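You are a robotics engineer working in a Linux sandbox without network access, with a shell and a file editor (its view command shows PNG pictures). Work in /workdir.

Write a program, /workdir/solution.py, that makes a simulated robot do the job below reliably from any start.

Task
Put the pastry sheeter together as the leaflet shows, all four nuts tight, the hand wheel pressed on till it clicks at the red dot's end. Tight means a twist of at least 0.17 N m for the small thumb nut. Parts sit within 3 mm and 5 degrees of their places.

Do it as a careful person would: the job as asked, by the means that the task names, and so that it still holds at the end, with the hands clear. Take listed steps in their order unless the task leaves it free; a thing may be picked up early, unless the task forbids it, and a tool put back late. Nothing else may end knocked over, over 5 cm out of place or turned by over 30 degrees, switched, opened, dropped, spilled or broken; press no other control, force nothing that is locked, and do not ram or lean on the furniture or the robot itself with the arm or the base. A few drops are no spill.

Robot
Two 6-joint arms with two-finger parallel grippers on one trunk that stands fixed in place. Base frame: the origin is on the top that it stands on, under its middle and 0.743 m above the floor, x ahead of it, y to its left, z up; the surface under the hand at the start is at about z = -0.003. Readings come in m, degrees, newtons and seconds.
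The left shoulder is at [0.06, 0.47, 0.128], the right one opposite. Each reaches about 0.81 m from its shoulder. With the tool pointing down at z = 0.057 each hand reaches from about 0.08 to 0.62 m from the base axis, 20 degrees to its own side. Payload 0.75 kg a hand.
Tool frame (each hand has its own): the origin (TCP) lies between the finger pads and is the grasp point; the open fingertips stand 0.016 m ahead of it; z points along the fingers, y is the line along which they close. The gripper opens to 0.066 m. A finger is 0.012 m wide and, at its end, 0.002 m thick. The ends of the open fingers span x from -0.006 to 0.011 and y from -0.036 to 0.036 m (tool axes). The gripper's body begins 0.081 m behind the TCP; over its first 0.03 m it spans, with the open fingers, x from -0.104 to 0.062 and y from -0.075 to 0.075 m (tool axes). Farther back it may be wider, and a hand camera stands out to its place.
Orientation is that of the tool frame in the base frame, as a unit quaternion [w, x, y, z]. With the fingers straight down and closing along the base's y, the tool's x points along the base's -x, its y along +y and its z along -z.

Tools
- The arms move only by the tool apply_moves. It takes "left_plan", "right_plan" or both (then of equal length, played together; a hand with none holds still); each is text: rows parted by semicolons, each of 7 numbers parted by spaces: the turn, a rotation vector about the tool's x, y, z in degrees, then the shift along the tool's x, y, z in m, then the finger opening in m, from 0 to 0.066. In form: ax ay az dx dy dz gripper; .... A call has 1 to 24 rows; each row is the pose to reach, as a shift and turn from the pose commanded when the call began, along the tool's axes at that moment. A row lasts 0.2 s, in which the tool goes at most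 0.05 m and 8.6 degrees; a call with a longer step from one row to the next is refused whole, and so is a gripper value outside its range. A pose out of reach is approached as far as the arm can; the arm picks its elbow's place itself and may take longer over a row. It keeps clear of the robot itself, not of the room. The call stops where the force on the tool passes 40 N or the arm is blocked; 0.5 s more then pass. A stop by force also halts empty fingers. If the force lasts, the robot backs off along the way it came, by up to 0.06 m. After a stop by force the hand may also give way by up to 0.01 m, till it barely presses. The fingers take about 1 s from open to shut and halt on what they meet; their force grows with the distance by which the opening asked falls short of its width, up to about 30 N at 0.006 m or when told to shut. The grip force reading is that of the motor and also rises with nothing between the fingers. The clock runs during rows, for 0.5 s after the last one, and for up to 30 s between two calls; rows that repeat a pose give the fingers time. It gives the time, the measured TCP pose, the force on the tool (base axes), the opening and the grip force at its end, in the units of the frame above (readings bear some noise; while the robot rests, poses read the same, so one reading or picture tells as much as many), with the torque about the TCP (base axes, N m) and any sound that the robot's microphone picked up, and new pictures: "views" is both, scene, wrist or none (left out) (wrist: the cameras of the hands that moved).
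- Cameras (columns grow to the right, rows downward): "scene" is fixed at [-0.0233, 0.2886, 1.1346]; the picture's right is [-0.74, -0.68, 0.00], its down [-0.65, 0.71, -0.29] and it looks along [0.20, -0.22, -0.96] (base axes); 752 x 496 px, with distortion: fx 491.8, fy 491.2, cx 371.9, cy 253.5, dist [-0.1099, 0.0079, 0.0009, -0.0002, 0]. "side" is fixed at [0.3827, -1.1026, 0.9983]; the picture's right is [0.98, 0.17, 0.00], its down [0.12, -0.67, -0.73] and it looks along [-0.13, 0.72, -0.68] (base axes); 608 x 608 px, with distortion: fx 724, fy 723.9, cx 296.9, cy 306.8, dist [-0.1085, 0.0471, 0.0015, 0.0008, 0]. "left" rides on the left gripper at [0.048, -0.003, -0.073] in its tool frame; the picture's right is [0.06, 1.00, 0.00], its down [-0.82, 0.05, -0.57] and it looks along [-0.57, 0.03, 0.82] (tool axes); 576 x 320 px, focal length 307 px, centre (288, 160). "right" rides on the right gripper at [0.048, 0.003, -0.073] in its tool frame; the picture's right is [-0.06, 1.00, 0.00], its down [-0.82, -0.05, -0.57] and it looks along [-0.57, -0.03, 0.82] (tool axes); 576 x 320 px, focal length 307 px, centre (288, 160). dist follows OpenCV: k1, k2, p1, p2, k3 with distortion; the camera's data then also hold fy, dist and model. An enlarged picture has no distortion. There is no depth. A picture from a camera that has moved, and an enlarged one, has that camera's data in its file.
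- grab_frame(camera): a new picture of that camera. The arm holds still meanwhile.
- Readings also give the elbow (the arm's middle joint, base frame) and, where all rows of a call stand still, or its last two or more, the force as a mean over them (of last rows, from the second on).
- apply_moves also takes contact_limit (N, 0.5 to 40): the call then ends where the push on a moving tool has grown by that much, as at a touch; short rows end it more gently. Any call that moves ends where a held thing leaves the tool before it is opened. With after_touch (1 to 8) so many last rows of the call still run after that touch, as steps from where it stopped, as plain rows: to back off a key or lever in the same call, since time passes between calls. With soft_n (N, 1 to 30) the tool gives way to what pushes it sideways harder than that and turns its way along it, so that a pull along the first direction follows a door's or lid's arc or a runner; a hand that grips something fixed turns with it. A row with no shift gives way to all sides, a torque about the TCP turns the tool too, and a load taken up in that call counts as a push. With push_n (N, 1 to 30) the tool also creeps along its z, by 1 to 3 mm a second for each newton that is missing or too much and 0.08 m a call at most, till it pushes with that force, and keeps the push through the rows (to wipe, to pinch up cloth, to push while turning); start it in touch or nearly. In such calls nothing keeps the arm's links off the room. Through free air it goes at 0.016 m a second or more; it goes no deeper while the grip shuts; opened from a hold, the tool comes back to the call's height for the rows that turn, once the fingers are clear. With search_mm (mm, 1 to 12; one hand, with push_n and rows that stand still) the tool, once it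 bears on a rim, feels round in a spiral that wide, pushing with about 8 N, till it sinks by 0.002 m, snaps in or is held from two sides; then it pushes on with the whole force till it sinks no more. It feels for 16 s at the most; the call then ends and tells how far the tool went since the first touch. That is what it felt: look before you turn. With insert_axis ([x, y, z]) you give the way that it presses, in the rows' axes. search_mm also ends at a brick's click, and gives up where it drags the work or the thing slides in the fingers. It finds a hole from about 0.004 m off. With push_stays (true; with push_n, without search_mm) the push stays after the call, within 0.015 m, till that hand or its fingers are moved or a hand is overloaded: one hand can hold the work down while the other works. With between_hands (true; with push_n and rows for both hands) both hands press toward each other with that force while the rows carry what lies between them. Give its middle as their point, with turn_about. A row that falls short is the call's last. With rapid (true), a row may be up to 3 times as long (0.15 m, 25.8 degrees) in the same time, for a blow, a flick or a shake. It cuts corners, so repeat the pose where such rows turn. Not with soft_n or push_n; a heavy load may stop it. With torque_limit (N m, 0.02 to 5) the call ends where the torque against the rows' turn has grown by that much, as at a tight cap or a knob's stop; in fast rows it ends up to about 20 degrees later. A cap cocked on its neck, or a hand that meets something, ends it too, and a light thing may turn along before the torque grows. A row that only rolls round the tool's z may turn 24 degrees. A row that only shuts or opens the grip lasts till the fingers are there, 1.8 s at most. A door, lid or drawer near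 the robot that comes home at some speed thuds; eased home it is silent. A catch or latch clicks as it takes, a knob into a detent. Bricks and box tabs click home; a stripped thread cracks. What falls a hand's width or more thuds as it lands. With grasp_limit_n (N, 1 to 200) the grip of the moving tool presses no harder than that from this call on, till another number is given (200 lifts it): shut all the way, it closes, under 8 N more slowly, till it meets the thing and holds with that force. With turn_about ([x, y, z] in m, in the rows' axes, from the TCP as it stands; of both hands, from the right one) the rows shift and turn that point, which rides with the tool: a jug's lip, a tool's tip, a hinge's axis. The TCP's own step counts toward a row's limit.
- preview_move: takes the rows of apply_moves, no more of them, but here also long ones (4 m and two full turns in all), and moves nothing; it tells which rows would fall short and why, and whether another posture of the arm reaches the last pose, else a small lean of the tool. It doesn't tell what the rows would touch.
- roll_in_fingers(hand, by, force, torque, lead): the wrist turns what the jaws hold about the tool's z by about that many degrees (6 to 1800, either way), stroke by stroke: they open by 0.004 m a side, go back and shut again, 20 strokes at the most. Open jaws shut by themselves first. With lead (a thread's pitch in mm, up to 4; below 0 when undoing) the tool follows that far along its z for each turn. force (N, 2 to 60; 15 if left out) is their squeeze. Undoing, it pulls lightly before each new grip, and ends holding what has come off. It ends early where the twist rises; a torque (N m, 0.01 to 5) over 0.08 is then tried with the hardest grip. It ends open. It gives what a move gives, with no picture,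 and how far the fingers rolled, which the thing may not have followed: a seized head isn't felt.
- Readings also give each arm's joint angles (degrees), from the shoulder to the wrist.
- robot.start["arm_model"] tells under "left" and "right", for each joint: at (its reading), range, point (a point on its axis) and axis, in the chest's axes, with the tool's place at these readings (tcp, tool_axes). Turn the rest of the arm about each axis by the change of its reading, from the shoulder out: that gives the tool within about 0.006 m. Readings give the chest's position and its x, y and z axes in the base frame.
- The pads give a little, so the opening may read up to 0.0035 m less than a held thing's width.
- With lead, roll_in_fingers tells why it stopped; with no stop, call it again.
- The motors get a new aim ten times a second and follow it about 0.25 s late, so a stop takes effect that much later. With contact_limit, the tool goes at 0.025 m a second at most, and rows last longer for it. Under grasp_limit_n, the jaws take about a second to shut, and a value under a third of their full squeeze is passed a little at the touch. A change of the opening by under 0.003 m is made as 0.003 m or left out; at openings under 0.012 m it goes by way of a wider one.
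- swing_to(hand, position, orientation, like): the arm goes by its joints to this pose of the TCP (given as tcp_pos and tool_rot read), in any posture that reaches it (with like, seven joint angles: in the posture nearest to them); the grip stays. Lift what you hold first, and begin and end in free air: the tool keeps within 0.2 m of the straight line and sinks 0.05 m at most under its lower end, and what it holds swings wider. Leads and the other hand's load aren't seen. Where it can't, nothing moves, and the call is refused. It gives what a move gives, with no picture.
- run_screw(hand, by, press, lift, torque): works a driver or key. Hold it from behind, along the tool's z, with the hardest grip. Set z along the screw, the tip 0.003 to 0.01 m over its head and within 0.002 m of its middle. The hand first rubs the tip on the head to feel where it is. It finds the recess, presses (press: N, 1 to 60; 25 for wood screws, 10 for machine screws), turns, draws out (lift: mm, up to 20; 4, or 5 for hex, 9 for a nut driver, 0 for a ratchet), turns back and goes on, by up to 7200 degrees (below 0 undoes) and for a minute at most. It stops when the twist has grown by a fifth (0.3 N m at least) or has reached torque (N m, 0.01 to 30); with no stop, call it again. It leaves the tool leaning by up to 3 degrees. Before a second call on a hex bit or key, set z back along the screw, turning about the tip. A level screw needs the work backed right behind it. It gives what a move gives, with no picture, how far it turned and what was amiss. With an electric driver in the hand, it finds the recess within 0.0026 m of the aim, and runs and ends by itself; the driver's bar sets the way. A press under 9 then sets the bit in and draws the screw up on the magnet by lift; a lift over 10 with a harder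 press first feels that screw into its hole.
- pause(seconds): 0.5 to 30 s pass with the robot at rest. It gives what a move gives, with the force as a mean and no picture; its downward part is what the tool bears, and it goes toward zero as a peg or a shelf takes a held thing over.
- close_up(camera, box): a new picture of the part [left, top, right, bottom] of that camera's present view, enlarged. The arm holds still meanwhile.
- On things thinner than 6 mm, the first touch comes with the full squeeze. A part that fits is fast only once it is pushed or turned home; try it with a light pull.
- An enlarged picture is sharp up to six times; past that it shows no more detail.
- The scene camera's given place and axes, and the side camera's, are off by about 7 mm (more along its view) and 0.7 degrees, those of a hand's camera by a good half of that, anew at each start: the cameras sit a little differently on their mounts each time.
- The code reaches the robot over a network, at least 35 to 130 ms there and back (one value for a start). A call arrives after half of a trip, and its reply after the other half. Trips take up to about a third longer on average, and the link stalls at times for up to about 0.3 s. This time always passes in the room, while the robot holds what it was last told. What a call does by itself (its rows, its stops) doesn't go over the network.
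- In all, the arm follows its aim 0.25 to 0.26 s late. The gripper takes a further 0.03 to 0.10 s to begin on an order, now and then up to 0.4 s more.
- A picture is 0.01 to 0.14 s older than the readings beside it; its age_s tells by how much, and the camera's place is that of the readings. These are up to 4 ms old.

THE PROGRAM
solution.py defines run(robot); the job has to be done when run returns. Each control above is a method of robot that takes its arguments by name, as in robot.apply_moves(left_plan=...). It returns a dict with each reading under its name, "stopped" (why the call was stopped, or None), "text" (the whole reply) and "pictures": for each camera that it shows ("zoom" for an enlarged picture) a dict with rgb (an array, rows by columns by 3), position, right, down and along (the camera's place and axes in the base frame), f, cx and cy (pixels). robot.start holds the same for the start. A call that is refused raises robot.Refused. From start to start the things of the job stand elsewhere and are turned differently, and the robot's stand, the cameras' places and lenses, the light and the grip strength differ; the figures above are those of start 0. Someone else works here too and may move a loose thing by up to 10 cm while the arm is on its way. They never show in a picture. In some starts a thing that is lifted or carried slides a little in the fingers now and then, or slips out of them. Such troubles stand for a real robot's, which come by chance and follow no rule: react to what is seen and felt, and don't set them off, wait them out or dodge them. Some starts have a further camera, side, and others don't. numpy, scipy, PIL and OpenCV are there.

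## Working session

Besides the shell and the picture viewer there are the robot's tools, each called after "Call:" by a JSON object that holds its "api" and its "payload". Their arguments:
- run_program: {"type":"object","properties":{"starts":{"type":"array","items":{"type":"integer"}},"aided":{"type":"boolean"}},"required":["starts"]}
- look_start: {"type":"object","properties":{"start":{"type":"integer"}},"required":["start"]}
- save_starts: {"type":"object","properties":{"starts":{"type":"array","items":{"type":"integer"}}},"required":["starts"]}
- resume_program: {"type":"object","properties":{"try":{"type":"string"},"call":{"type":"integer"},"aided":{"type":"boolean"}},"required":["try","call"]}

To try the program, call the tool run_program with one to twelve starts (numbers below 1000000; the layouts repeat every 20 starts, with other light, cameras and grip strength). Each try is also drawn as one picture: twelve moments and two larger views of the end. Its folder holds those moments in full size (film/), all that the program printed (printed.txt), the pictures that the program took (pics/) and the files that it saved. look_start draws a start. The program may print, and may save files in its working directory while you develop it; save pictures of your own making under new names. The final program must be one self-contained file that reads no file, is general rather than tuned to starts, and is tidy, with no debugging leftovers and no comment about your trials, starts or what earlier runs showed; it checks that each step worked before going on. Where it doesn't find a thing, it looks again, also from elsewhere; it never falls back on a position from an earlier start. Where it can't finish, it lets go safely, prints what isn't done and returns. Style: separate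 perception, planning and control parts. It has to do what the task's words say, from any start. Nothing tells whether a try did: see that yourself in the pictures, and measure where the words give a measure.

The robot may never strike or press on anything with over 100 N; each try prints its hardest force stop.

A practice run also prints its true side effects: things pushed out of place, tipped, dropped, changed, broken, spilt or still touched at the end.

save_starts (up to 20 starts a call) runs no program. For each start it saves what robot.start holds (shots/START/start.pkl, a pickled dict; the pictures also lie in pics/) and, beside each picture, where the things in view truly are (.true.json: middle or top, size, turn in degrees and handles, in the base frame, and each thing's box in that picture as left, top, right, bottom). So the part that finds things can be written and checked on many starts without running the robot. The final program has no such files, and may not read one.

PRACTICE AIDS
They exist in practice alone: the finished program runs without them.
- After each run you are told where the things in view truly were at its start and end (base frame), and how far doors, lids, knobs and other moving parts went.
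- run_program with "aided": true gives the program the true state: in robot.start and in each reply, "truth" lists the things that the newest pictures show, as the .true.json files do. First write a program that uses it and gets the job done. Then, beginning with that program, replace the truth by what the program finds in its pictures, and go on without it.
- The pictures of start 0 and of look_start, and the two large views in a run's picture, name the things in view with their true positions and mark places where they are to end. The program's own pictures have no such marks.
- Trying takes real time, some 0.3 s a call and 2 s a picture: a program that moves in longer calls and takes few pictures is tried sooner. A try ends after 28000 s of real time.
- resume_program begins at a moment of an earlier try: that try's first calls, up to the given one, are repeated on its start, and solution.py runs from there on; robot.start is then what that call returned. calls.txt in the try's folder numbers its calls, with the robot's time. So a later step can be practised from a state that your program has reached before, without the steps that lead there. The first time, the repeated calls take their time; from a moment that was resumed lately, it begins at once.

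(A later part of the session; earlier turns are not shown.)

```bash
cd /workdir; cat src/g_plan.py
```

```text
# =============================================================================
# Planning
# =============================================================================

WIDEST = 0.066
NEVER = float("inf")


class Room:
    """What a hand and its load must keep clear of."""
    AMPLE = 15 * MM

    def __init__(self, world, but=None, more=(), margin=0.0):
        self.level, self.back, self.bodies = world.level, world.back, []
        self.add([(shape, where, berth + margin) for shape, where, berth in [*world.bodies(but), *fixtures(), *more]])

    def add(self, bodies):
        self.bodies = self.bodies + bodies
        self.middles = np.array([moved(where, shape.middle) for shape, where, _ in self.bodies])
        self.radii = np.array([shape.radius + berth for shape, _, berth in self.bodies])
        return self

    def gap_round(self, shape, where):
        """The least distance of a shape from any of the bodies."""
        apart = np.linalg.norm(self.middles - moved(where, shape.middle), axis=1) - self.radii - shape.radius
        back = inverse(where)
        return min((shape.gap_to(other, back @ T, self.AMPLE + berth) - berth
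                    for other, T, berth in itertools.compress(self.bodies, apart < self.AMPLE)), default=self.AMPLE)

    def clearance(self, tool, opening, load=None):
        """The least distance from anything; a load is a shape and its pose in the tool."""
        least = self.AMPLE
        for shape, T in [(hand_at(opening), SAME)] + ([load] if load else []):
            points = moved(tool @ T, shape.points)
            least = min(least, self.back - points[:, 0].max(), 0.6 - np.abs(points[:, 1]).max(),
                        points[:, 2].min() - self.level, self.gap_round(shape, tool @ T))
        return least


def links_are_clear(hand, tool, bodies):
    links = arm_shape(hand, joints_for(hand, tool))
    return all(links.gap_to(shape, where, 2 * berth) > berth for shape, where, berth in bodies)


def elbow_is_in(joints, by=0.0):
    """An upper arm that leans back must not swing out over the table's side."""
    return -0.3 * np.sin(joints[..., 1] * DEG) * np.sin(joints[..., 0] * DEG) < 0.085 - by


def slant_of(direction):
    """The angle of a unit vector from straight down."""
    return np.arccos(np.clip(-direction[..., 2], -1, 1)) / DEG


def posture_cost(hand, tool):
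    """Low for a tool that points down, well within the arm's reach and ranges."""
    far, lean = np.linalg.norm(wrist_of(hand, tool), axis=-1), slant_of(tool[..., :3, 2])
    joints = joints_for(hand, tool)
    spare = np.minimum(np.minimum(joints - LOWEST, HIGHEST - joints).min(-1), joints[..., 4] - 8)
    cost = (lean / 35) ** 2 + (np.maximum(0, far - 0.56) / 0.022) ** 2 + (np.maximum(0, 20 - spare) / 13) ** 2
    return np.where((far > 0.14) & (far < 0.597) & (lean <= 70) & (spare >= 7) & elbow_is_in(joints), cost, NEVER)[()]


def blindness_cost(tool):
    """A hand's camera that looks in from the side sees little of what lies below the fingers."""
    return (np.maximum(0, slant_of(tool[..., :3, :3] @ GAZE) - 45) / 18) ** 2


def nearness_cost(clearance):
    return np.where(clearance < 1 * MM, NEVER, 3 * MM / np.maximum(clearance, 1 * MM))[()]


def wider(width, by=16 * MM):
    return min(WIDEST, width + by)


def cheapest(options, further_cost, bound=NEVER):
    """Of (cost, option) pairs, the cheapest one once a cost that is slow to work out is added."""
    best = None
    for cost, option in sorted(options, key=lambda entry: entry[0]):
        if cost >= bound:
            break
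        cost += further_cost(option)
        if cost < bound:
            bound, best = cost, option
    return (NEVER, None) if best is None else (bound, best)


def lazy_path(lengths, true_length, tries, bound=NEVER):
    """The length and the nodes of a short way from node 0 to node 1.

    The given lengths are lower bounds; a leg's true length is only worked out once the leg
    lies on what seems the shortest way. The longer that takes, the sooner a way will do."""
    best, known = None, set()
    for count in range(tries):
        to_go, before = np.where(np.arange(len(lengths)) == 1, 0, lengths[:, 1]), None
        while not np.array_equal(to_go, before):
            before, to_go = to_go, np.minimum(to_go, (lengths + to_go).min(1))
        if to_go[0] >= bound / (1 + 0.003 * count * (best is not None)):
            break
        path = [0]
        while path[-1] != 1:
            path.append(int((lengths[path[-1]] + to_go).argmin()))
        legs = sorted(zip(path, path[1:]), key=min)
        for leg in legs:
            if leg not in known:
                known.add(leg)
                lengths[leg] = max(lengths[leg], true_length(*leg))
            if lengths[leg] == NEVER:
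                break
        total = sum(lengths[leg] for leg in legs)
        if total < bound:
            bound, best = total, path
    return bound, best


def within_reach(hand, tool, far=0.59):
    """The same pose, drawn in level toward the shoulder if it is too far out."""
    wrist = wrist_of(hand, tool)
    flat = np.linalg.norm(wrist[:2])
    most = math.sqrt(max(far ** 2 - wrist[2] ** 2, 0.01))
    return shift(np.r_[wrist[:2] * (np.clip(flat, 0.13, most) / flat - 1), 0]) @ tool


def backed_off(hand, tool, far):
    return within_reach(hand, shift(far * unit(EZ - tool[:3, 2])) @ tool, 0.596)


def raised(hand, tool, far):
    return within_reach(hand, shift(far * EZ) @ tool, 0.596)


def drawn_back(tool, far):
    return tool @ shift(-far * EZ)


def joint_steps(hand, start, goal, pace):
    """Even steps from one set of angles to another, none longer than the pace or 7 degrees."""
    coarse = [forward(hand, joints) for joints in np.linspace(start, goal, 5)]
    count = sum(max(np.divide(gap(A, B), (pace, 7))) for A, B in zip(coarse, coarse[1:]))
    return list(np.linspace(start, goal, int(count) + 2)[1:])


def waypoints(hand, start, goal, count):
    """Poses above and beside both ends of a journey, and some in the air between them."""
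    chance = np.random.default_rng(0)
    for tool in (start, goal):
        for far in (0.03, 0.07, 0.12, 0.18, 0.25):
            yield within_reach(hand, shift(far * EZ) @ tool)
            yield backed_off(hand, tool, far)
        for T in spun([SAME], 60):
            yield within_reach(hand, shift(T[:3, :3] @ (0.05, 0, 0.03)) @ tool)
    ends = np.array([joints_for(hand, start), joints_for(hand, goal)])
    for index in range(count):
        joints = ends[0] + chance.random(6) * (ends[1] - ends[0])
        joints[:3] = joints[0] + chance.normal(0, count / 8), chance.uniform(-25, 15), chance.uniform(55, 105)
        joints[3:5] = chance.random() * joints[3], chance.uniform(60, 105)
        if index % 4 < 2:
            joints[3:] = ends[index % 4, 3:]
        yield forward(hand, joints)


def route(room, hand, start, goal, opening, load, count, berth):
    """Postures between which the arm can go by its joints without touching anything.

    Near an end that lies close to something, less room is asked for."""
    ends = [(T[:3, 3], min(0.7 * free, free) - 0.5 * MM)
            for T in (start, goal) for free in [room.clearance(T, opening, load)]]

    def is_free(joints):
        T = forward(hand, joints)
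        needed = min(berth, *(free + 0.12 * np.linalg.norm(T[:3, 3] - end) for end, free in ends))
        return elbow_is_in(joints, -0.015) and room.clearance(T, opening, load) >= needed

    def toll(a, b):
        steps = joint_steps(hand, nodes[a], nodes[b], 10 * MM)
        return 0 if all(is_free(joints) for first in (0, 2, 1, 3) for joints in steps[first::4]) else NEVER

    nodes = [joints_for(hand, T) for T in waypoints(hand, start, goal, count) if posture_cost(hand, T) < NEVER]
    nodes = np.array([joints_for(hand, start), joints_for(hand, goal), *filter(is_free, nodes)])
    lengths = 15 + np.linalg.norm((nodes[:, None] - nodes) * (1, 1, 1, 0.5, 0.5, 0.3), axis=2)
    path = lazy_path(lengths, toll, 10 * count)[1]
    return path and nodes[path[1:]]


@dataclass(eq=False)
class Hold:
    hand: str
    grip: Grip


@dataclass(eq=False)
class Step:
    """A hand picks a thing up, sets it down, takes it over or seats it."""
    action: str
    thing: Thing
    hand: str
    grip: Grip
    where: np.ndarray       # the thing's pose at that moment; a seat's is in the frame
    opening: float = 0.0
    twin: np.ndarray = None  # how the thing is turned against its seat
    drop: float = 0.0       # how far short of the seat it is let go
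    span: float = 0.0       # how far a nut is turned in one stroke

    def tool(self, world):
        return (world.frame.where @ self.where @ self.twin if self.action == "seat" else self.where) @ self.grip.tool


class Planner:
    """Finds the cheapest chain of grips that gets a thing into its seat: straight, by way
    of the table, or from hand to hand. It begins where the thing lies, or with a hold."""
    REGRIP, HANDOVER = 1.0, 6.0

    def __init__(self, world, thing, seat, start):
        self.world, self.kit, self.thing, self.seat, self.start = world, world.kit, thing, seat, start
        self.part, self.room = PARTS[thing.kind], Room(world, but=thing)
        self.room.level -= 1.5 * MM
        self.twins = np.array(self.kit.twins(thing.kind))
        self.ways_round = np.array(self.kit.ways_round(thing.kind))
        self.way = world.frame.where @ seat @ [self.kit.sized(T) for T in self.part.way]
        self.holds = [Hold(hand, grip) for hand in HANDS for grip in self.kit.grips(thing.kind)]

    def wariness(self, tool):
        """A pose like one at which a step has failed is less welcome."""
        return sum(max(0, 2 - sum(np.divide(gap(tool, T), (0.02, 20)))) for T in self.world.mishaps)

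    def reaching(self, hand, tools):
        lowest = (tools[..., 2, :3] @ FINGER_CORNERS.T).min(-1) + tools[..., 2, 3] - self.room.level
        return (0.8 * posture_cost(hand, tools) + 0.3 * blindness_cost(tools)
                + nearness_cost(np.minimum(lowest, Room.AMPLE)))

    def gripping(self, action, hold, where):
        """The cost and the step of a grip on the thing where it rests."""
        def nearness(step):
            tool = step.where @ grip.tool
            least = min(self.room.clearance(T, step.opening) for T in (tool, backed_off(hand, tool, 0.03)))
            return (max(0, nearness_cost(least) - 0.5) + 0.1 * posture_cost(hand, raised(hand, tool, 0.03))
                    + (step.opening < wider(grip.width)) + self.wariness(tool))

        hand, grip, poses = hold.hand, hold.grip, where @ self.twins
        return cheapest([(cost + grip.cost + self.REGRIP, Step(action, self.thing, hand, grip, T, wider(grip.width, by)))
                         for cost, T in zip(self.reaching(hand, poses @ grip.tool), poses)
                         for by in (16 * MM, 7 * MM)], nearness)

    def carrying_in(self, hold, turns):
        """The cost of the postures on the way into the seat, for each of some turns against it."""
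        tools = self.way[:, None] @ turns @ hold.grip.tool
        looking_away = tools[..., :3, :3] @ GAZE @ (self.world.frame.where[:3, :3] @ self.part.outward)
        costs = (1.5 * posture_cost(hold.hand, tools) + blindness_cost(tools) + (slant_of(tools[..., :3, 2]) / 45) ** 2
                 + (4 * np.maximum(0, looking_away)) ** 2)
        return costs.max(0) + (0 if hold.grip.seats else NEVER)

    def seating(self, hold):
        @functools.lru_cache(maxsize=None)
        def nearness_at(index, far, opening):
            place = self.world.frame.where @ self.seat @ self.part.short_by(far * MM)
            return nearness_cost(self.room.clearance(place @ self.ways_round[index] @ grip.tool, opening))

        def nearness(option):
            index, drop = option
            cost = nearness_at(index, drop, wider(grip.width, 6 * MM)) + self.wariness(step_for(*option).tool(self.world))
            return cost if cost == NEVER else cost + 0.5 * max(
                *(nearness_at(index, far, grip.width) for far in range(length, drop, -4)),
                *(nearness_cost(self.room.clearance(T, grip.width)) for T in self.way @ self.ways_round[index] @ grip.tool))

        def step_for(index, drop):
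            return Step("seat", self.thing, hold.hand, grip, self.seat, twin=self.ways_round[index], drop=drop * MM)

        grip, length = hold.grip, round(np.linalg.norm(self.part.way[-1][:3, 3]) / MM)
        cost, option = cheapest([(cost + (drop - self.part.drops[0]) / 12, (index, drop)) for drop in self.part.drops
                                 for index, cost in enumerate(self.carrying_in(hold, self.ways_round))], nearness)
        return cost, option and step_for(*option)

    def screwing(self, hold):
        """The same for a nut: the longer the strokes that the hand can make, the better."""
        grip, turns = hold.grip, np.array(spun([SAME], -5, -360))
        costs = self.carrying_in(hold, turns)
        for index in np.flatnonzero(costs < NEVER):
            tool = self.world.frame.where @ self.seat @ turns[index] @ grip.tool
            costs[index] += nearness_cost(self.room.clearance(tool, wider(grip.width, 10 * MM))) + 0.5 * self.wariness(tool)
        cost, first, span = min((np.roll(costs, -first)[:span // 5 + 1].max() + 400 / span - 2.75, first, span)
                                for first in range(len(turns)) for span in range(35, 150, 10))
        return cost, Step("seat", self.thing, hold.hand, grip, self.seat, twin=turns[first], span=span)

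    def meeting_cost(self, cosine):
        """Two hands meet best at about a right angle, and on a large thing."""
        cost = self.HANDOVER * (1 + (self.thing.shape.radius < 0.03)) + 4 * cosine ** 2
        return np.where((cosine < 0.4) & (cosine > -0.72), cost, NEVER)

    def handing_over(self, giver, taker):
        """The left hand comes at the thing from the left, the right one from the right."""
        def crowding(step):
            return self.wariness(step.tool(self.world)) + sum(
                nearness_cost(self.room.clearance(step.where @ grip.tool, WIDEST, load) - 10 * MM) - 0.6
                for grip in (giver.grip, step.grip) for load in [(self.thing.shape, inverse(grip.tool))])

        opening, options = wider(taker.grip.width), []
        places = [shift(place) @ turn(EY, -pitch) @ turn(EX, roll) for pitch in (0, 25) for roll in (-15, 0, 15)
                  for place in itertools.product((0.17, 0.25, 0.33), (-0.1, 0, 0.1), (0.14, 0.2, 0.26))]
        for tool in self.twins @ taker.grip.tool:
            along = {giver.hand: giver.grip.tool[:3, 2], taker.hand: tool[:3, 2]}
            cost = self.meeting_cost(along["left"] @ along["right"]) + taker.grip.cost
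            if cost < NEVER:
                cost += nearness_cost(hand_at(wider(giver.grip.width, 8 * MM)).gap_to(
                    hand_at(opening), inverse(giver.grip.tool) @ tool, Room.AMPLE) - 3 * MM)
            if cost < NEVER:
                up, across = -unit(along["left"] + along["right"]), unit(along["right"] - along["left"])
                poses = places @ pose([np.cross(across, up), across, up]) @ shift(-self.thing.shape.middle)
                costs = posture_cost(giver.hand, poses @ giver.grip.tool) + posture_cost(taker.hand, poses @ tool)
                grip = replace(taker.grip, tool=tool)
                options += [(cost + 0.1 * more + 3 * T[2, 3] - 0.4, Step("take over", self.thing, taker.hand, grip, T, opening))
                            for more, T in zip(costs, poses)]
        return cheapest(options, crowding)

    def spots(self, count, faces):
        """Random poses on the table with free room round them."""
        chance = np.random.default_rng(0)
        for index, face in enumerate(faces):
            lie = shift(self.world.level * EZ) @ self.kit.lie(self.thing.kind, face)
            tries = (shift((x, y, 0)) @ turn(EZ, yaw) @ lie
                     for x, y, yaw in chance.uniform((0.03, -0.3, 0), (0.5, 0.3, 360), (12 * count, 3)))
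            free = (T for T in tries if np.hypot(*T[:2, 3]) > 0.14 and self.room.gap_round(self.thing.shape, T) > 12 * MM)
            yield from itertools.islice(free, count // 4 if index else count)

    def bounds(self, nodes):
        """Lower bounds of the cost of each step; the second node is the seat."""
        lengths = np.full((len(nodes),) * 2, NEVER, np.float32)
        rests = [index for index, node in enumerate(nodes) if not isinstance(node, Hold) and index != 1]
        rows = {hand: [index for index, node in enumerate(nodes) if isinstance(node, Hold) and node.hand == hand]
                for hand in HANDS}
        tools = {hand: self.twins[:, None] @ [nodes[index].grip.tool for index in rows[hand]] for hand in HANDS}
        for hand, other in OTHER.items():
            extra = np.array([nodes[index].grip.cost for index in rows[hand]])
            lengths[rows[hand], 1] = [self.carrying_in(nodes[index], self.ways_round).min() for index in rows[hand]]
            for rest in rests:
                costs = self.reaching(hand, nodes[rest] @ tools[hand]).min(0) + extra + self.REGRIP
                lengths[rest, rows[hand]] = lengths[rows[hand], rest] = costs
            cosines = np.einsum("ak,tbk->tab", tools[other][0, :, :3, 2], tools[hand][..., :3, 2])
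            lengths[np.ix_(rows[other], rows[hand])] = self.meeting_cost(cosines).min(0) + extra
        return lengths

    def plan(self, spots, bound):
        """The cost of the best chain under a bound, and its first step."""
        nodes = [self.start, self.seat, *self.holds, *self.spots(spots, self.part.faces[:self.part.steady])]

        @functools.lru_cache(maxsize=None)
        def link(a, b):
            if not isinstance(nodes[a], Hold):
                return self.gripping("pick up", nodes[b], nodes[a])
            if isinstance(nodes[b], Hold):
                return self.handing_over(nodes[a], nodes[b])
            if b != 1:
                return self.gripping("set down", nodes[a], nodes[b])
            return self.screwing(nodes[a]) if self.thing.kind == "nut" else self.seating(nodes[a])

        cost, path = lazy_path(self.bounds(nodes), lambda a, b: link(a, b)[0], 1500, bound)
        return cost, path and link(*path[:2])[1]


def next_step(world, starts, seat):
    """The next step toward getting one of some like things into a seat.

    Each start is a thing with its pose or its hold."""
    planners = [Planner(world, thing, seat, start) for thing, start in starts]
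    for spots, bound in ((0, 6.5), (240, NEVER)):
        best = None
        for planner in planners:
            cost, step = planner.plan(spots, bound - 0.3 * (best is not None))
            if step:
                bound, best = cost, step
        if best:
            return best
    return None


def parking_step(world, thing, hold):
    """The step that puts a held thing down anywhere, on any face."""
    planner = Planner(world, thing, SAME, hold)
    spots = sorted(planner.spots(120, planner.part.faces),
                   key=lambda spot: planner.reaching(hold.hand, spot @ planner.twins @ hold.grip.tool).min())
    return next(filter(None, (planner.gripping("set down", hold, spot)[1] for spot in spots)), None)


def farthest_first(world, kind):
    """The seats of a kind of part; a hand that reaches for the far ones leans over the near ones."""
    return sorted(map(world.kit.sized, PARTS[kind].seats), key=lambda seat: -min(
        np.linalg.norm((world.frame.where @ seat)[:3, 3] - shoulder) for shoulder in SHOULDER.values()))


def pressing_pose(room, hand, points, direction):
    """The cost and the tool pose in which shut fingers stand best to press on one of some points."""
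    turns = spun([turn(EY, 180 - lean) @ T for lean in (0, 20, 35, 50, 65) for T in spun([SAME], 45)], 30)
    tools = np.concatenate([shift(point - 7 * MM * direction) @ turns @ shift(-FINGERTIP) for point in points])
    costs = posture_cost(hand, tools) + blindness_cost(tools) + 9 * (1 - tools[:, :3, 2] @ direction)
    return cheapest(zip(costs, tools), lambda tool: 3 * nearness_cost(room.clearance(tool, 0) - 2 * MM))


def viewpoint(mount, target, azimuth, elevation, distance, upright):
    """The tool pose from which the hand's camera sees a point clear of the fingers."""
    along = -turn(EZ, azimuth)[:3, :3] @ turn(EY, -elevation)[:3, 0]
    right = upright * unit(np.cross(along, EZ))
    camera = pose(np.column_stack([right, np.cross(along, right), along]), target - distance * along)
    return camera @ turn(EX, -6) @ inverse(mount)


def viewpoints(room, hand, mount, target, distances, elevations=(40, 52, 64, 76)):
    """The reachable, free tool poses that look at a point, the easiest first."""
    poses = [viewpoint(mount, target, azimuth, elevation, distance, upright) for distance in distances
             for azimuth in range(0, 360, 20) for elevation in elevations for upright in SIDES]
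    ranked = sorted(((posture_cost(hand, T), T) for T in poses), key=lambda entry: entry[0])
    return (T for cost, T in ranked if cost < 3 and room.clearance(T, WIDEST) >= 0.9 * Room.AMPLE)


def lookout(room, arm, picture, shape, scenes, play, known):
    """The tool pose from which an arm's camera best measures a part.

    A scene is a pose of the part and the other arm's bodies then. Known is the
    covariance of the part's pose without this camera."""
    target = np.mean([moved(T, shape.middle) for T, _ in scenes], 0)

    def vagueness(view, where, bodies):
        screens = [(other, T, 0.0) for other, T, _ in room.bodies + bodies]
        drawing = Drawing(view, [(shape, SAME)], where, screens + fingers_in(view, arm))
        seen = np.linalg.inv(drawing.firmness(where) + np.linalg.inv(spread(30, 30))) + View.bias(view, where)
        left = known - known @ np.linalg.solve(known + seen, known)
        return np.linalg.norm(np.sqrt(np.diag(left)) / play) + 15 / (len(drawing.points) + 1)

    def cost(tool):
        view = picture.taken_from(tool @ arm.mount)
        return 0.02 * posture_cost(arm.hand, tool) + np.mean([vagueness(view, *scene) for scene in scenes])

    crowd = [body for _, bodies in scenes for body in bodies]
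    options = [T for T in viewpoints(copy.copy(room).add(crowd), arm.hand, arm.mount, target,
                                     (0.19, 0.25, 0.32, 0.42), (15, 28, 42, 58))]
    ranked = sorted(options[::len(options) // 90 + 1], key=cost)
    return next((T for T in ranked if links_are_clear(arm.hand, T, crowd)), None)


def spread_out(postures, count):
    """The first of these postures and some more that differ as much as can be."""
    chosen = postures[:1]
    while 0 < len(chosen) < count:
        chosen.append(max(postures, key=lambda joints: np.linalg.norm(
            (np.array(chosen) - joints) * (3, 2, 2, 1, 1, 0.5), axis=1).min()))
    return chosen
```

```bash
cd /workdir; cat src/h_arm.py src/i_hand.py
```

```text
# =============================================================================
# Control
# =============================================================================

class Setback(Exception):
    """A step did not work; it may be worth another go."""


class Knock(Setback):
    """An arm has met something on its way."""


class Lag:
    """Learns by how much each joint must be over-commanded against weight and friction."""

    def __init__(self):
        self.factors = np.array([(0, 0, 0.24, 0), (0, -0.14, 0.1, 0.08), (0, -0.16, 0.25, 0.08),
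                                 (0, -0.8, 0.2, 0), (0, -0.5, 0.15, 0), (0, 0, 0.42, 0)])
        self.covariance = np.tile(np.diag([0.15, 0.02, 0.06, 0.012]) ** 2, (6, 1, 1))

    @staticmethod
    def terms(torques, senses):
        return np.c_[np.ones(6), torques, senses, senses * np.abs(torques)]

    def expected(self, torques, senses):
        return (self.terms(torques, senses) * self.factors).sum(1)

    def forget(self, degrees):
        self.covariance[:, 0, 0] += degrees ** 2

    def learn(self, torques, senses, lags):
        misses = np.clip(lags - self.expected(torques, senses), -1, 1) * (senses != 0)
        for joint in np.flatnonzero(misses):
            terms = self.terms(torques, senses)[joint]
            gain = self.covariance[joint] @ terms
            variance = terms @ gain + 0.15 ** 2
            self.factors[joint] += gain * misses[joint] / variance
            self.covariance[joint] -= np.outer(gain, gain) / variance


class Arm:
    """One arm: where its tool truly is, and moves that get it where it is wanted."""

    def __init__(self, robot, hand):
        self.robot, self.hand = robot, hand
        self.offsets, self.flex = np.zeros(6), np.zeros(6)
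        self.lag = Lag()
        self.held = self.grip = self.hold = None    # the thing in the fingers; hold is its pose in the tool
        self.clicks = 0
        self.read(robot.start)
        self.aim, self.aim_known, self.opening = self.told, False, WIDEST
        self.mount = inverse(self.told) @ Picture(robot.start["pictures"][hand]).told

    def read(self, reply):
        w, x, y, z = reply[f"{self.hand}_tool_rot"]
        self.told = pose(Rotation.from_quat([x, y, z, w]).as_matrix(), reply[f"{self.hand}_tcp_pos"])
        self.readings = joints_for(self.hand, self.told)
        self.torques = gravity_torques(self.hand, self.readings)
        self.width = reply[f"{self.hand}_gripper_width"]
        self.force = np.array(reply[f"{self.hand}_ft_force"])
        self.clicks += len(re.findall(r"heard:.*(click|snap)", reply["text"]))
        return reply

    @property
    def joints(self):
        return self.readings + self.offsets + self.flex * self.torques

    @property
    def tool(self):
        return forward(self.hand, self.joints)

    @property
    def load(self):
        return self.held and (self.held.shape, self.hold)

    def bodies(self, tool=None, berth=0.02):
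        """The arm as an obstacle for the other one."""
        tool = self.tool if tool is None else tool
        return [(hand_at(self.width), tool, berth), (arm_shape(self.hand, joints_for(self.hand, tool)), SAME, berth)]

    def swing(self, aim):
        x, y, z, w = Rotation.from_matrix(aim[:3, :3]).as_quat().tolist()
        like = np.insert(joints_for(self.hand, aim), 2, 0).tolist()
        try:
            reply = self.robot.swing_to(hand=self.hand, position=aim[:3, 3].tolist(), orientation=[w, x, y, z], like=like)
        except self.robot.Refused:
            return
        self.aim, self.aim_known = (self.told, False) if self.read(reply)["stopped"] else (aim, True)

    def send(self, aims, **options):
        """Commands these poses as rows; gives why the arm stopped early, if it did."""
        rows, last = [], self.aim
        for aim in aims:
            count = int(max(np.divide(gap(last, aim), (0.048, 8.3)))) + 1
            rows += [between(last, aim, (index + 1) / count) for index in range(count)]
            last = aim
        for first in range(0, len(rows), 24):
            batch = rows[first:first + 24]
            steps = [to_step(inverse(self.aim) @ aim) / (DEG, DEG, DEG, 1, 1, 1) for aim in batch]
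            plan = "; ".join(" ".join(f"{value:.6f}" for value in (*step, self.opening)) for step in steps)
            reply = self.read(self.robot.apply_moves(**{f"{self.hand}_plan": plan}, **options))
            stopped = reply["stopped"] or ("out of reach" if "out of reach" in reply["text"] else None)
            self.aim = batch[-1]
            if stopped:
                self.lose_aim()
            self.check_load()
            if stopped:
                return stopped
        return None

    def check_load(self):
        if self.held and self.width < max(self.grip.width - 6 * MM, 0.3 * MM):
            kind, self.held = self.held.kind, None
            raise Setback(f"the {kind} has slipped out of the fingers")

    def lose_aim(self):
        self.aim = forward(self.hand, self.readings + self.lag.expected(self.torques, np.zeros(6)))
        self.aim_known = False
        self.lag.forget(0.5)

    def follow(self, path, touching=False, **options):
        """Goes through true joint angles, one set a row."""
        start, aims = self.joints, []
        for before, joints in zip([start] + path, path):
            senses = np.sign(joints - before) * (np.abs(joints - before) * len(path) > 0.06)
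            torques = gravity_torques(self.hand, joints)
            aimed = joints - self.offsets - self.flex * torques + self.lag.expected(torques, senses)
            aims.append(forward(self.hand, np.clip(aimed, LOWEST + 0.5, HIGHEST - 0.5)))
        stopped = self.send(aims + aims[-1:], **options)
        self.lag.forget(min(0.015 + 0.002 * np.abs(path[-1] - start).max(), 0.08))
        if not (stopped or touching):
            self.lag.learn(torques, senses, aimed - self.readings)
        return stopped

    def move(self, *tools, pace=0.015, **options):
        """Takes the tool along straight lines through these poses."""
        path, last = [], self.tool
        for tool in tools:
            count = int(max(np.divide(gap(last, tool), (pace, 7)))) + 1
            path += [between(last, tool, (index + 1) / count) for index in range(count)]
            last = tool
        return self.follow([joints_for(self.hand, T) for T in path], **options)

    def settle(self, tool, tolerance=1.0 * MM, tries=4):
        """Moves till the readings say that the tool is there."""
        for _ in range(tries):
            far, degrees = gap(self.tool, tool)
            if far < tolerance and degrees < 1:
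                return
            self.move(tool)

    def press(self, direction, newtons, farthest):
        """Presses along a line ever harder, till there is a click, this force or this much way."""
        start, aim, self.clicks = self.tool, self.joints, 0
        for _ in range(25):
            gone = (self.tool - start)[:3, 3] @ direction
            if self.clicks or gone > farthest or -self.force @ direction > newtons:
                return
            aim = aim + joints_for(self.hand, shift((gone + 4 * MM) * direction) @ start) - self.joints
            if self.follow([aim], touching=True):
                return

    def travel(self, room, goal):
        """Goes to a pose round everything that stands in the way."""
        if not self.aim_known:
            self.swing(self.aim)
        for effort in ((30, 12 * MM), (120, 6 * MM)):
            postures = route(room, self.hand, self.tool, goal, max(self.width, self.opening), self.load, *effort)
            if postures is not None:
                break
        else:
            raise Setback("there is no free way for the arm")
        path = [self.joints]
        for joints in postures:
            path += joint_steps(self.hand, path[-1], joints, 0.025 if self.held else 0.035)
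            path.insert(-1, 0.3 * path[-2] + 0.7 * joints)
        if self.follow(path[1:]):
            raise Knock("the arm was stopped on its way")

    def set_fingers(self, opening):
        self.opening = opening
        self.send([self.aim] * 2)
        self.lag.forget(0.08)

    def let_go(self, by):
        self.set_fingers(wider(self.width, by + 2 * MM))
        self.held = None


UNITS = np.array([DEG] * 3 + [MM] * 3)
STUD_TIP, PITCH = 6.2, 1.0      # how far a nut travels in all and in a turn, mm
TIGHTENING = (0.34, 0.28, 0.24, 0.21, 0.19, 0.18, 0.175)    # N m; the fingers slip at about the second


class Handler:
    """One arm at work on parts, steered by its camera."""

    def __init__(self, arm, other, eyes):
        self.arm, self.hand, self.other, self.eyes, self.world = arm, arm.hand, other, eyes, eyes.world
        self.frame = None       # by this arm's reckoning
        self.twin = SAME        # how the held part is to be turned against its seat
        self.rebound = None     # where to go back to after pressing
        self.hold_doubt = self.watch = self.way = None

    def room(self):
        return Room(self.world, more=self.other.bodies())

    def hold(self):
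        """The hold to plan from: the intended one, unless the load has slipped."""
        arm = self.arm
        far, degrees = gap(arm.hold, inverse(arm.grip.tool))
        if far < 2.5 * MM and degrees < 5:
            return Hold(self.hand, arm.grip)
        aside, _, out = moved(arm.hold @ arm.grip.tool, FINGERTIP) - FINGERTIP
        is_firm = out < 4 * MM and abs(aside) < 0.3 * arm.held.shape.radius
        return Hold(self.hand, replace(arm.grip, tool=inverse(arm.hold), seats=arm.grip.seats and is_firm))

    def get_clear(self):
        """Raises the hand till it and its load stand free."""
        arm, room = self.arm, Room(self.world)
        if self.rebound is not None:
            arm.move(self.rebound, pace=0.004, touching=True)
            self.rebound = None
        for far in np.arange(0, 0.16, 0.01):
            tool = raised(self.hand, arm.tool, far)
            if room.clearance(tool, WIDEST, arm.load) > 8 * MM:
                break
        if far:
            arm.move(tool, pace=0.006, touching=True)
        if not arm.held and arm.opening < WIDEST:
            arm.set_fingers(WIDEST)

    def grasp(self, step, sight, short_of):
        """Closes in on a thing by sight, and shuts the fingers on it."""
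        arm, thing, grip = self.arm, step.thing, step.grip
        self.rebound, seen = arm.tool, sight(None)
        for back, play, tries in ((0.035, 2.0, 2), (0.012, 2.5, 2), (0, 1.1, 4)):
            for _ in range(tries):
                arm.move(short_of(seen @ grip.tool, back), pace=0.006)
                seen = sight(seen)
                if gap(arm.tool, short_of(seen @ grip.tool, back))[0] < play * MM:
                    break
        if gap(arm.tool, seen @ grip.tool)[0] > 3.5 * MM:
            raise Setback(f"the hand does not get to the {thing.kind}")
        hold = grip.squared(inverse(arm.tool) @ seen)
        arm.set_fingers(0.0)
        if not max(grip.width - 5 * MM, 0.3 * MM) < arm.width < grip.width + 3 * MM:
            arm.set_fingers(step.opening)
            raise Setback(f"the fingers did not close on the {thing.kind} as they should")
        self.world.forget(thing)
        arm.held, arm.grip, arm.hold = thing, grip, hold
        self.frame, self.rebound = self.world.frame.where, None

    def pick_up(self, step):
        arm, thing = self.arm, step.thing
        thing.where = step.where
        arm.set_fingers(step.opening)
        arm.travel(self.room(), backed_off(self.hand, thing.where @ step.grip.tool, 0.04))
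        self.grasp(step, functools.partial(self.eyes.sight, arm, thing), functools.partial(backed_off, self.hand))
        arm.move(raised(self.hand, arm.tool, 0.03), pace=0.008)
        self.check_hold()

    def offer(self, step):
        self.arm.travel(self.room(), step.where @ inverse(self.arm.hold))
        self.check_hold()
        step.thing.where = self.arm.tool @ self.arm.hold

    def take_over(self, step):
        arm, giver, thing = self.arm, self.other, step.thing
        arm.set_fingers(step.opening)
        room = Room(self.world, more=giver.bodies(berth=5 * MM) + [(thing.shape, thing.where, 3 * MM)])
        arm.travel(room, drawn_back(thing.where @ step.grip.tool, 0.04))
        self.grasp(step, functools.partial(self.eyes.sight_offered, arm, giver), drawn_back)
        giver.let_go(8 * MM)
        giver.move(drawn_back(giver.tool, 0.04), pace=0.008)
        self.check_hold()

    def own_view(self):
        """The load as this hand's camera sees it, in the tool's axes."""
        arm = self.arm
        picture, frame = self.eyes.whole(self.hand, arm.mount), inverse(arm.tool) @ self.frame
        return View(picture, arm.held.shape,
                    fingers_in(picture, arm) + [(shape, frame @ T, 0.5 * MM) for shape, T in self.world.assembly()])

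    def slipped(self):
        """What is known of the hold if the load may have slid or swivelled, and how much wider to search."""
        pads = inverse(self.arm.hold) @ shift(0.5 * FINGERTIP)
        return (Belief(self.arm.grip.squared(self.arm.hold), carried(pads, spread((1.2, 5, 1.2), (2, 0.6, 2)))),
                carried(pads, spread((0, 5, 0), (2, 0, 3))))

    def check_hold(self):
        view = self.own_view()
        belief = view.refine(*self.slipped())
        self.arm.hold, self.hold_doubt = belief.where, belief.doubt
        return view.picture

    def set_down(self, step):
        arm, spot = self.arm, step.where
        arm.travel(self.room(), raised(self.hand, spot @ inverse(arm.hold), 0.025))
        self.check_hold()
        arm.settle(shift(5 * MM * EZ) @ spot @ inverse(arm.hold))
        arm.move(shift(-2 * MM * EZ) @ spot @ inverse(arm.hold), pace=0.002, touching=True)
        step.thing.where = levelled(arm.tool @ arm.hold, spot)
        arm.let_go(step.opening - step.grip.width)
        self.world.loose.append(step.thing)
        arm.move(backed_off(self.hand, arm.tool, 0.04))

    def post_watch(self, way, play):
        """Brings the other hand to where it sees the held part well at these poses in the frame."""
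        arm, world = self.arm, self.world
        picture = self.check_hold()
        scenes = [(self.frame @ T @ self.twin, arm.bodies(self.tool_for(T), 0.03)) for T in way]
        known = self.hold_doubt + spread(0.2, 0.4) + self.frame_doubt(picture, way[-1] @ self.twin)
        tool = lookout(Room(world, margin=0.01), self.other, picture, arm.held.shape, scenes, UNITS * play, known)
        if tool is None:
            raise Setback("the other hand finds no place to watch from")
        self.other.travel(Room(world, more=arm.bodies()), tool)
        self.watch = Watch(self.eyes, self.other)

    def frame_doubt(self, picture, where):
        """What this hand's view of the frame leaves open of the load's pose, once that is here in the frame."""
        arm = self.arm
        view = picture.taken_from(where @ inverse(arm.hold) @ arm.mount)
        drawing = Drawing(view, self.world.assembly(), SAME, fingers_in(view, arm) + [(arm.held.shape, where, 0.0)])
        prior = carried(where, spread(0.8, 3))
        return carried(inverse(where), np.linalg.inv(drawing.firmness(SAME) + np.linalg.inv(prior)))

    def in_the_way(self):
        return [(hand_at(self.arm.width), inverse(self.frame) @ self.arm.tool, 1.5 * MM)]

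    def measure(self, millimetres=1.2):
        """Where the held part is in the frame, by both hands' cameras.

        Either it sits in the fingers as before, or it has slipped as one of the cameras
        suggests; the account that suits both pictures best is taken."""
        arm, own = self.arm, self.own_view()
        frame = self.eyes.sight_frame(arm, [own.picture.taken_from(arm.tool @ arm.mount)], self.frame, millimetres)
        tool = inverse(frame.where) @ arm.tool
        side = self.watch.look(arm.held, tool @ arm.hold, [(hand_at(arm.width), tool, 1.5 * MM)])
        watched = functools.partial(side.refine, origin=tool, unsure=spread(0.1, 0.15) + carried(
            inverse(tool @ arm.hold), 2 * frame.covariance))
        stayed = watched(Belief(arm.hold, self.hold_doubt + spread(0.15, 0.08)), spread(1, 1.5))
        stayed.score += own.refine(Belief(stayed.where, spread(0.1, 0.1))).score + 0.06
        best = max(stayed, watched(own.refine(*self.slipped())), key=lambda belief: belief.score)
        led = watched(*self.slipped())
        if led.score > 0.3 and max(np.divide(gap(led.where, best.where), (1 * MM, 2))) > 1:
            checked = own.refine(Belief(led.where, 2 * led.doubt + spread(0.3, 0.3)))
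            best = max(best, watched(checked), key=lambda belief: belief.score)
        arm.hold, self.hold_doubt = best.where, best.doubt
        where = tool @ arm.hold @ from_step(best.rest)
        self.frame = arm.tool @ arm.hold @ inverse(where)
        return where

    def tool_for(self, goal):
        return self.frame @ goal @ self.twin @ inverse(self.arm.hold)

    def bring(self, goal, pace=0.005, **options):
        """Moves the held part to a pose in the frame; gives by how much it is off."""
        self.arm.move(self.tool_for(goal), pace=pace, **options)
        return to_step(inverse(goal) @ self.measure() @ inverse(self.twin)) / UNITS

    def steer(self, goal, play, tries=3):
        for index in range(tries):
            if (np.abs(self.bring(goal)) < np.multiply(play, 1 + 0.3 * index)).all():
                return

    def back_out(self):
        """Takes the held part out by the way that it came; gives the setback."""
        self.arm.move(*map(self.tool_for, self.way[::-1]), pace=0.004, touching=True)
        return Setback(f"the {self.arm.held.kind} does not go into its place")

    def lower(self, top, end):
        """Lowers the held part. Where it catches on a rim, it is eased off and aimed a little the other way."""
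        length = gap(top, end)[0] / MM
        depth, step, aside = 0.0, 7.0, np.zeros(3)
        for _ in range(24):
            aim = min(depth + step, length)
            error = self.bring(between(top, end, aim / length) @ shift(aside * MM), 0.003, touching=True)
            reached = aim - error[5]
            if reached > length - 2 or (aim == length and reached > max(12, length - 6)):
                return
            if error[5] < 3.5 or reached > max(depth + 3, 8):
                depth, step, aside = reached, 15.0 if reached > 6 else 7.0, aside * (reached < 6)
            else:
                depth, step = reached - 3, 7.0
                aside = np.clip(-0.5 * (error[3:] + aside), -0.7, 0.7) * (1, 1, 0)
                self.bring(between(top, end, depth / length) @ shift(aside * MM), touching=True)
        raise self.back_out()

    def line_up(self, step, further=()):
        """Brings the held part to just clear of its seat; gives that pose."""
        part = PARTS[step.thing.kind]
        self.frame, self.twin = self.world.frame.where, step.twin
        self.way = [step.where @ self.world.kit.sized(T) for T in part.way]
        self.arm.travel(self.room(), self.tool_for(self.way[0]))
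        self.post_watch(self.way + [step.where @ T for T in (part.short_by(step.drop), *further)], part.play)
        self.measure(2.5)
        for goal in self.way[:-1]:
            self.steer(goal, np.multiply(part.play, 1.5) + 1)
        self.steer(self.way[-1], part.play)
        return self.way[-1]

    def examine(self, thing, doubt, short=0.0):
        """Measures where a part sits in the frame, which may be this far short of where it should;
        gives how well the picture agrees."""
        view = self.watch.look(thing, thing.where, self.in_the_way())
        outward = PARTS[thing.kind].outward
        beliefs = [view.refine(Belief(shift(far * outward) @ thing.where, doubt, -0.1 * (far > 0)), spread(1.5, 2))
                   for far in np.arange(0, short + 1 * MM, 5 * MM)]
        best = max(beliefs, key=lambda belief: belief.score)
        thing.where = best.where
        return best.score

    def leave(self, where):
        """Lets go of the part, which now sits here in the frame."""
        self.arm.held.where = where
        self.world.seated.append(self.arm.held)
        self.arm.let_go(5 * MM)

    def drop_in(self, step):
        arm, thing, seat = self.arm, step.thing, step.where @ step.twin
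        top, end = self.line_up(step), step.where @ PARTS[thing.kind].short_by(step.drop)
        self.lower(top, end)
        self.leave(seat)
        arm.move(raised(self.hand, arm.tool, gap(top, end)[0] + 0.02), pace=0.01)
        arm.set_fingers(WIDEST)
        self.examine(thing, spread(1.5, (1, 1.5, 2)), step.drop + 5 * MM)

    def perch(self, seat):
        """Sets the nut on the tip of its stud with a little turn; gives its pose there."""
        tip = seat @ self.world.kit.sized(at(0, 0, STUD_TIP))
        for _ in range(5):
            self.arm.move(self.tool_for(tip), pace=0.002, touching=True)
            error = self.bring(tip @ at(0, 0, -1.5, -25), 0.002, touching=True) - (0, 0, 0, 0, 0, 1.5)
            if (np.abs(error) < (4, 4, 180, 1.4, 1.4, 1.0)).all():
                return tip
            if self.bring(tip @ at(0, 0, 7), 0.002, touching=True)[5] < -4.5:
                return tip      # the thread holds it already
            self.steer(self.way[-1], PARTS["nut"].play)
        raise self.back_out()

    def stroke(self, nut, span):
        return [self.tool_for(nut.where @ at(0, 0, -0.5, yaw)) for yaw in np.linspace(0, -span, int(span / 6.7) + 2)]

    def nearest(self, tools):
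        return int(np.argmin([gap(self.arm.tool, T)[1] for T in tools]))

    def regrip(self, nut, span, look):
        """Turns the open fingers back round a nut, and shuts them on it."""
        arm, tools = self.arm, self.stroke(nut, span)
        arm.move(*tools[self.nearest(tools)::-1])
        for attempt in range(4):
            if look or attempt:
                self.frame = self.eyes.sight_frame(arm, [self.eyes.hand_picture(arm)], self.frame, 1.2).where
            arm.settle(self.stroke(nut, span)[0], 1.8 * MM, 2)
            arm.set_fingers(0.0)
            if arm.width > arm.grip.width - 4 * MM:
                return
            arm.set_fingers(wider(arm.grip.width, 9 * MM))
        self.world.forget(nut)
        raise Setback("the nut is no longer on its stud")

    def twist(self, nut, span, torque):
        """One stroke on a nut; tells whether the twist rose to this torque."""
        arm, tools = self.arm, self.stroke(nut, span)
        stopped = arm.move(*tools[self.nearest(tools[:-1]) + 1:], touching=True, torque_limit=torque)
        arm.set_fingers(wider(arm.grip.width, 9 * MM))
        return "torque" in (stopped or "")

    def nut_height(self, nut, seat):
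        """Looks how far a nut still has to go, in mm."""
        self.examine(nut, spread(0.5, (0.3, 0.3, 1.5)))
        height = max(0, (nut.where - seat)[2, 3] / MM)
        nut.where = seat @ at(0, 0, height)
        return height

    def screw_on(self, step):
        arm, nut, seat, span = self.arm, step.thing, step.where, step.span
        self.line_up(step, [turn(EZ, -span / 2), turn(EZ, -span)])
        nut.where, arm.held = self.perch(seat), None
        self.world.seated.append(nut)
        for count in range(int(2.2 * 360 * STUD_TIP / PITCH / span)):
            stiff = self.twist(nut, span, 0.14)
            nut.where = nut.where @ at(0, 0, -0.9 * PITCH * span / 360 * (not stiff))
            look = stiff or count % int(600 / span) == 0
            is_down = look and self.nut_height(nut, seat) < 1.2 and stiff
            self.regrip(nut, span, look)
            if is_down:
                break
        for torque in TIGHTENING:
            nut.fast = self.twist(nut, min(span, 60), torque) and self.nut_height(nut, seat) < 1.5
            if nut.fast:
                break
            self.regrip(nut, span, False)
        arm.set_fingers(wider(arm.grip.width, 9 * MM))
        arm.move(backed_off(self.hand, arm.tool, 0.04))

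    def slide_on(self, step):
        """Pushes the wheel onto the shaft as far as it goes easily."""
        arm, wheel, top = self.arm, step.thing, self.line_up(step)
        arm.clicks = 0
        for aside in [SAME] * 2 + spun([at(0, 2.5, 0), at(0, 5, 0)], 90, axis=EX):
            self.steer(top @ aside, PARTS["wheel"].play)
            if self.bring(step.where @ at(7, 0, 0) @ shift(aside[:3, 3]), 0.002, touching=True)[3] < 3.5:
                break
        else:
            raise self.back_out()
        self.bring(step.where, 0.002, touching=True)
        self.leave(step.where @ at(2.5, 0, 0) @ step.twin)
        arm.move(backed_off(self.hand, arm.tool, 0.05), pace=0.008)
        self.examine(wheel, spread((15, 2, 2), (2.5, 0.5, 0.5)))
        wheel.fast = arm.clicks > 0

    def press(self, points, direction, newtons, give):
        """Presses with shut fingers on one of some points of the assembly, which may give so far."""
        arm, self.frame = self.arm, self.world.frame.where
        along = self.frame[:3, :3] @ direction
        tool = pressing_pose(self.room(), self.hand, moved(self.frame, points), along)[1]
        if tool is None:
            raise Setback("the hand does not get to where it should press")
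        tool = inverse(self.frame) @ tool
        arm.set_fingers(0.0)
        arm.travel(self.room(), within_reach(self.hand, self.frame @ shift(-0.015 * direction) @ tool, 0.596))
        for millimetres in (2.5, 1.2):
            self.frame = self.eyes.sight_frame(arm, [self.eyes.hand_picture(arm)], self.frame, millimetres).where
            arm.settle(self.frame @ tool, 1.5 * MM)
        self.rebound = shift(-0.01 * along) @ arm.tool
        arm.press(along, newtons, give + 9 * MM)

    def seat(self, step):
        {"nut": self.screw_on, "wheel": self.slide_on}.get(step.thing.kind, self.drop_in)(step)
```

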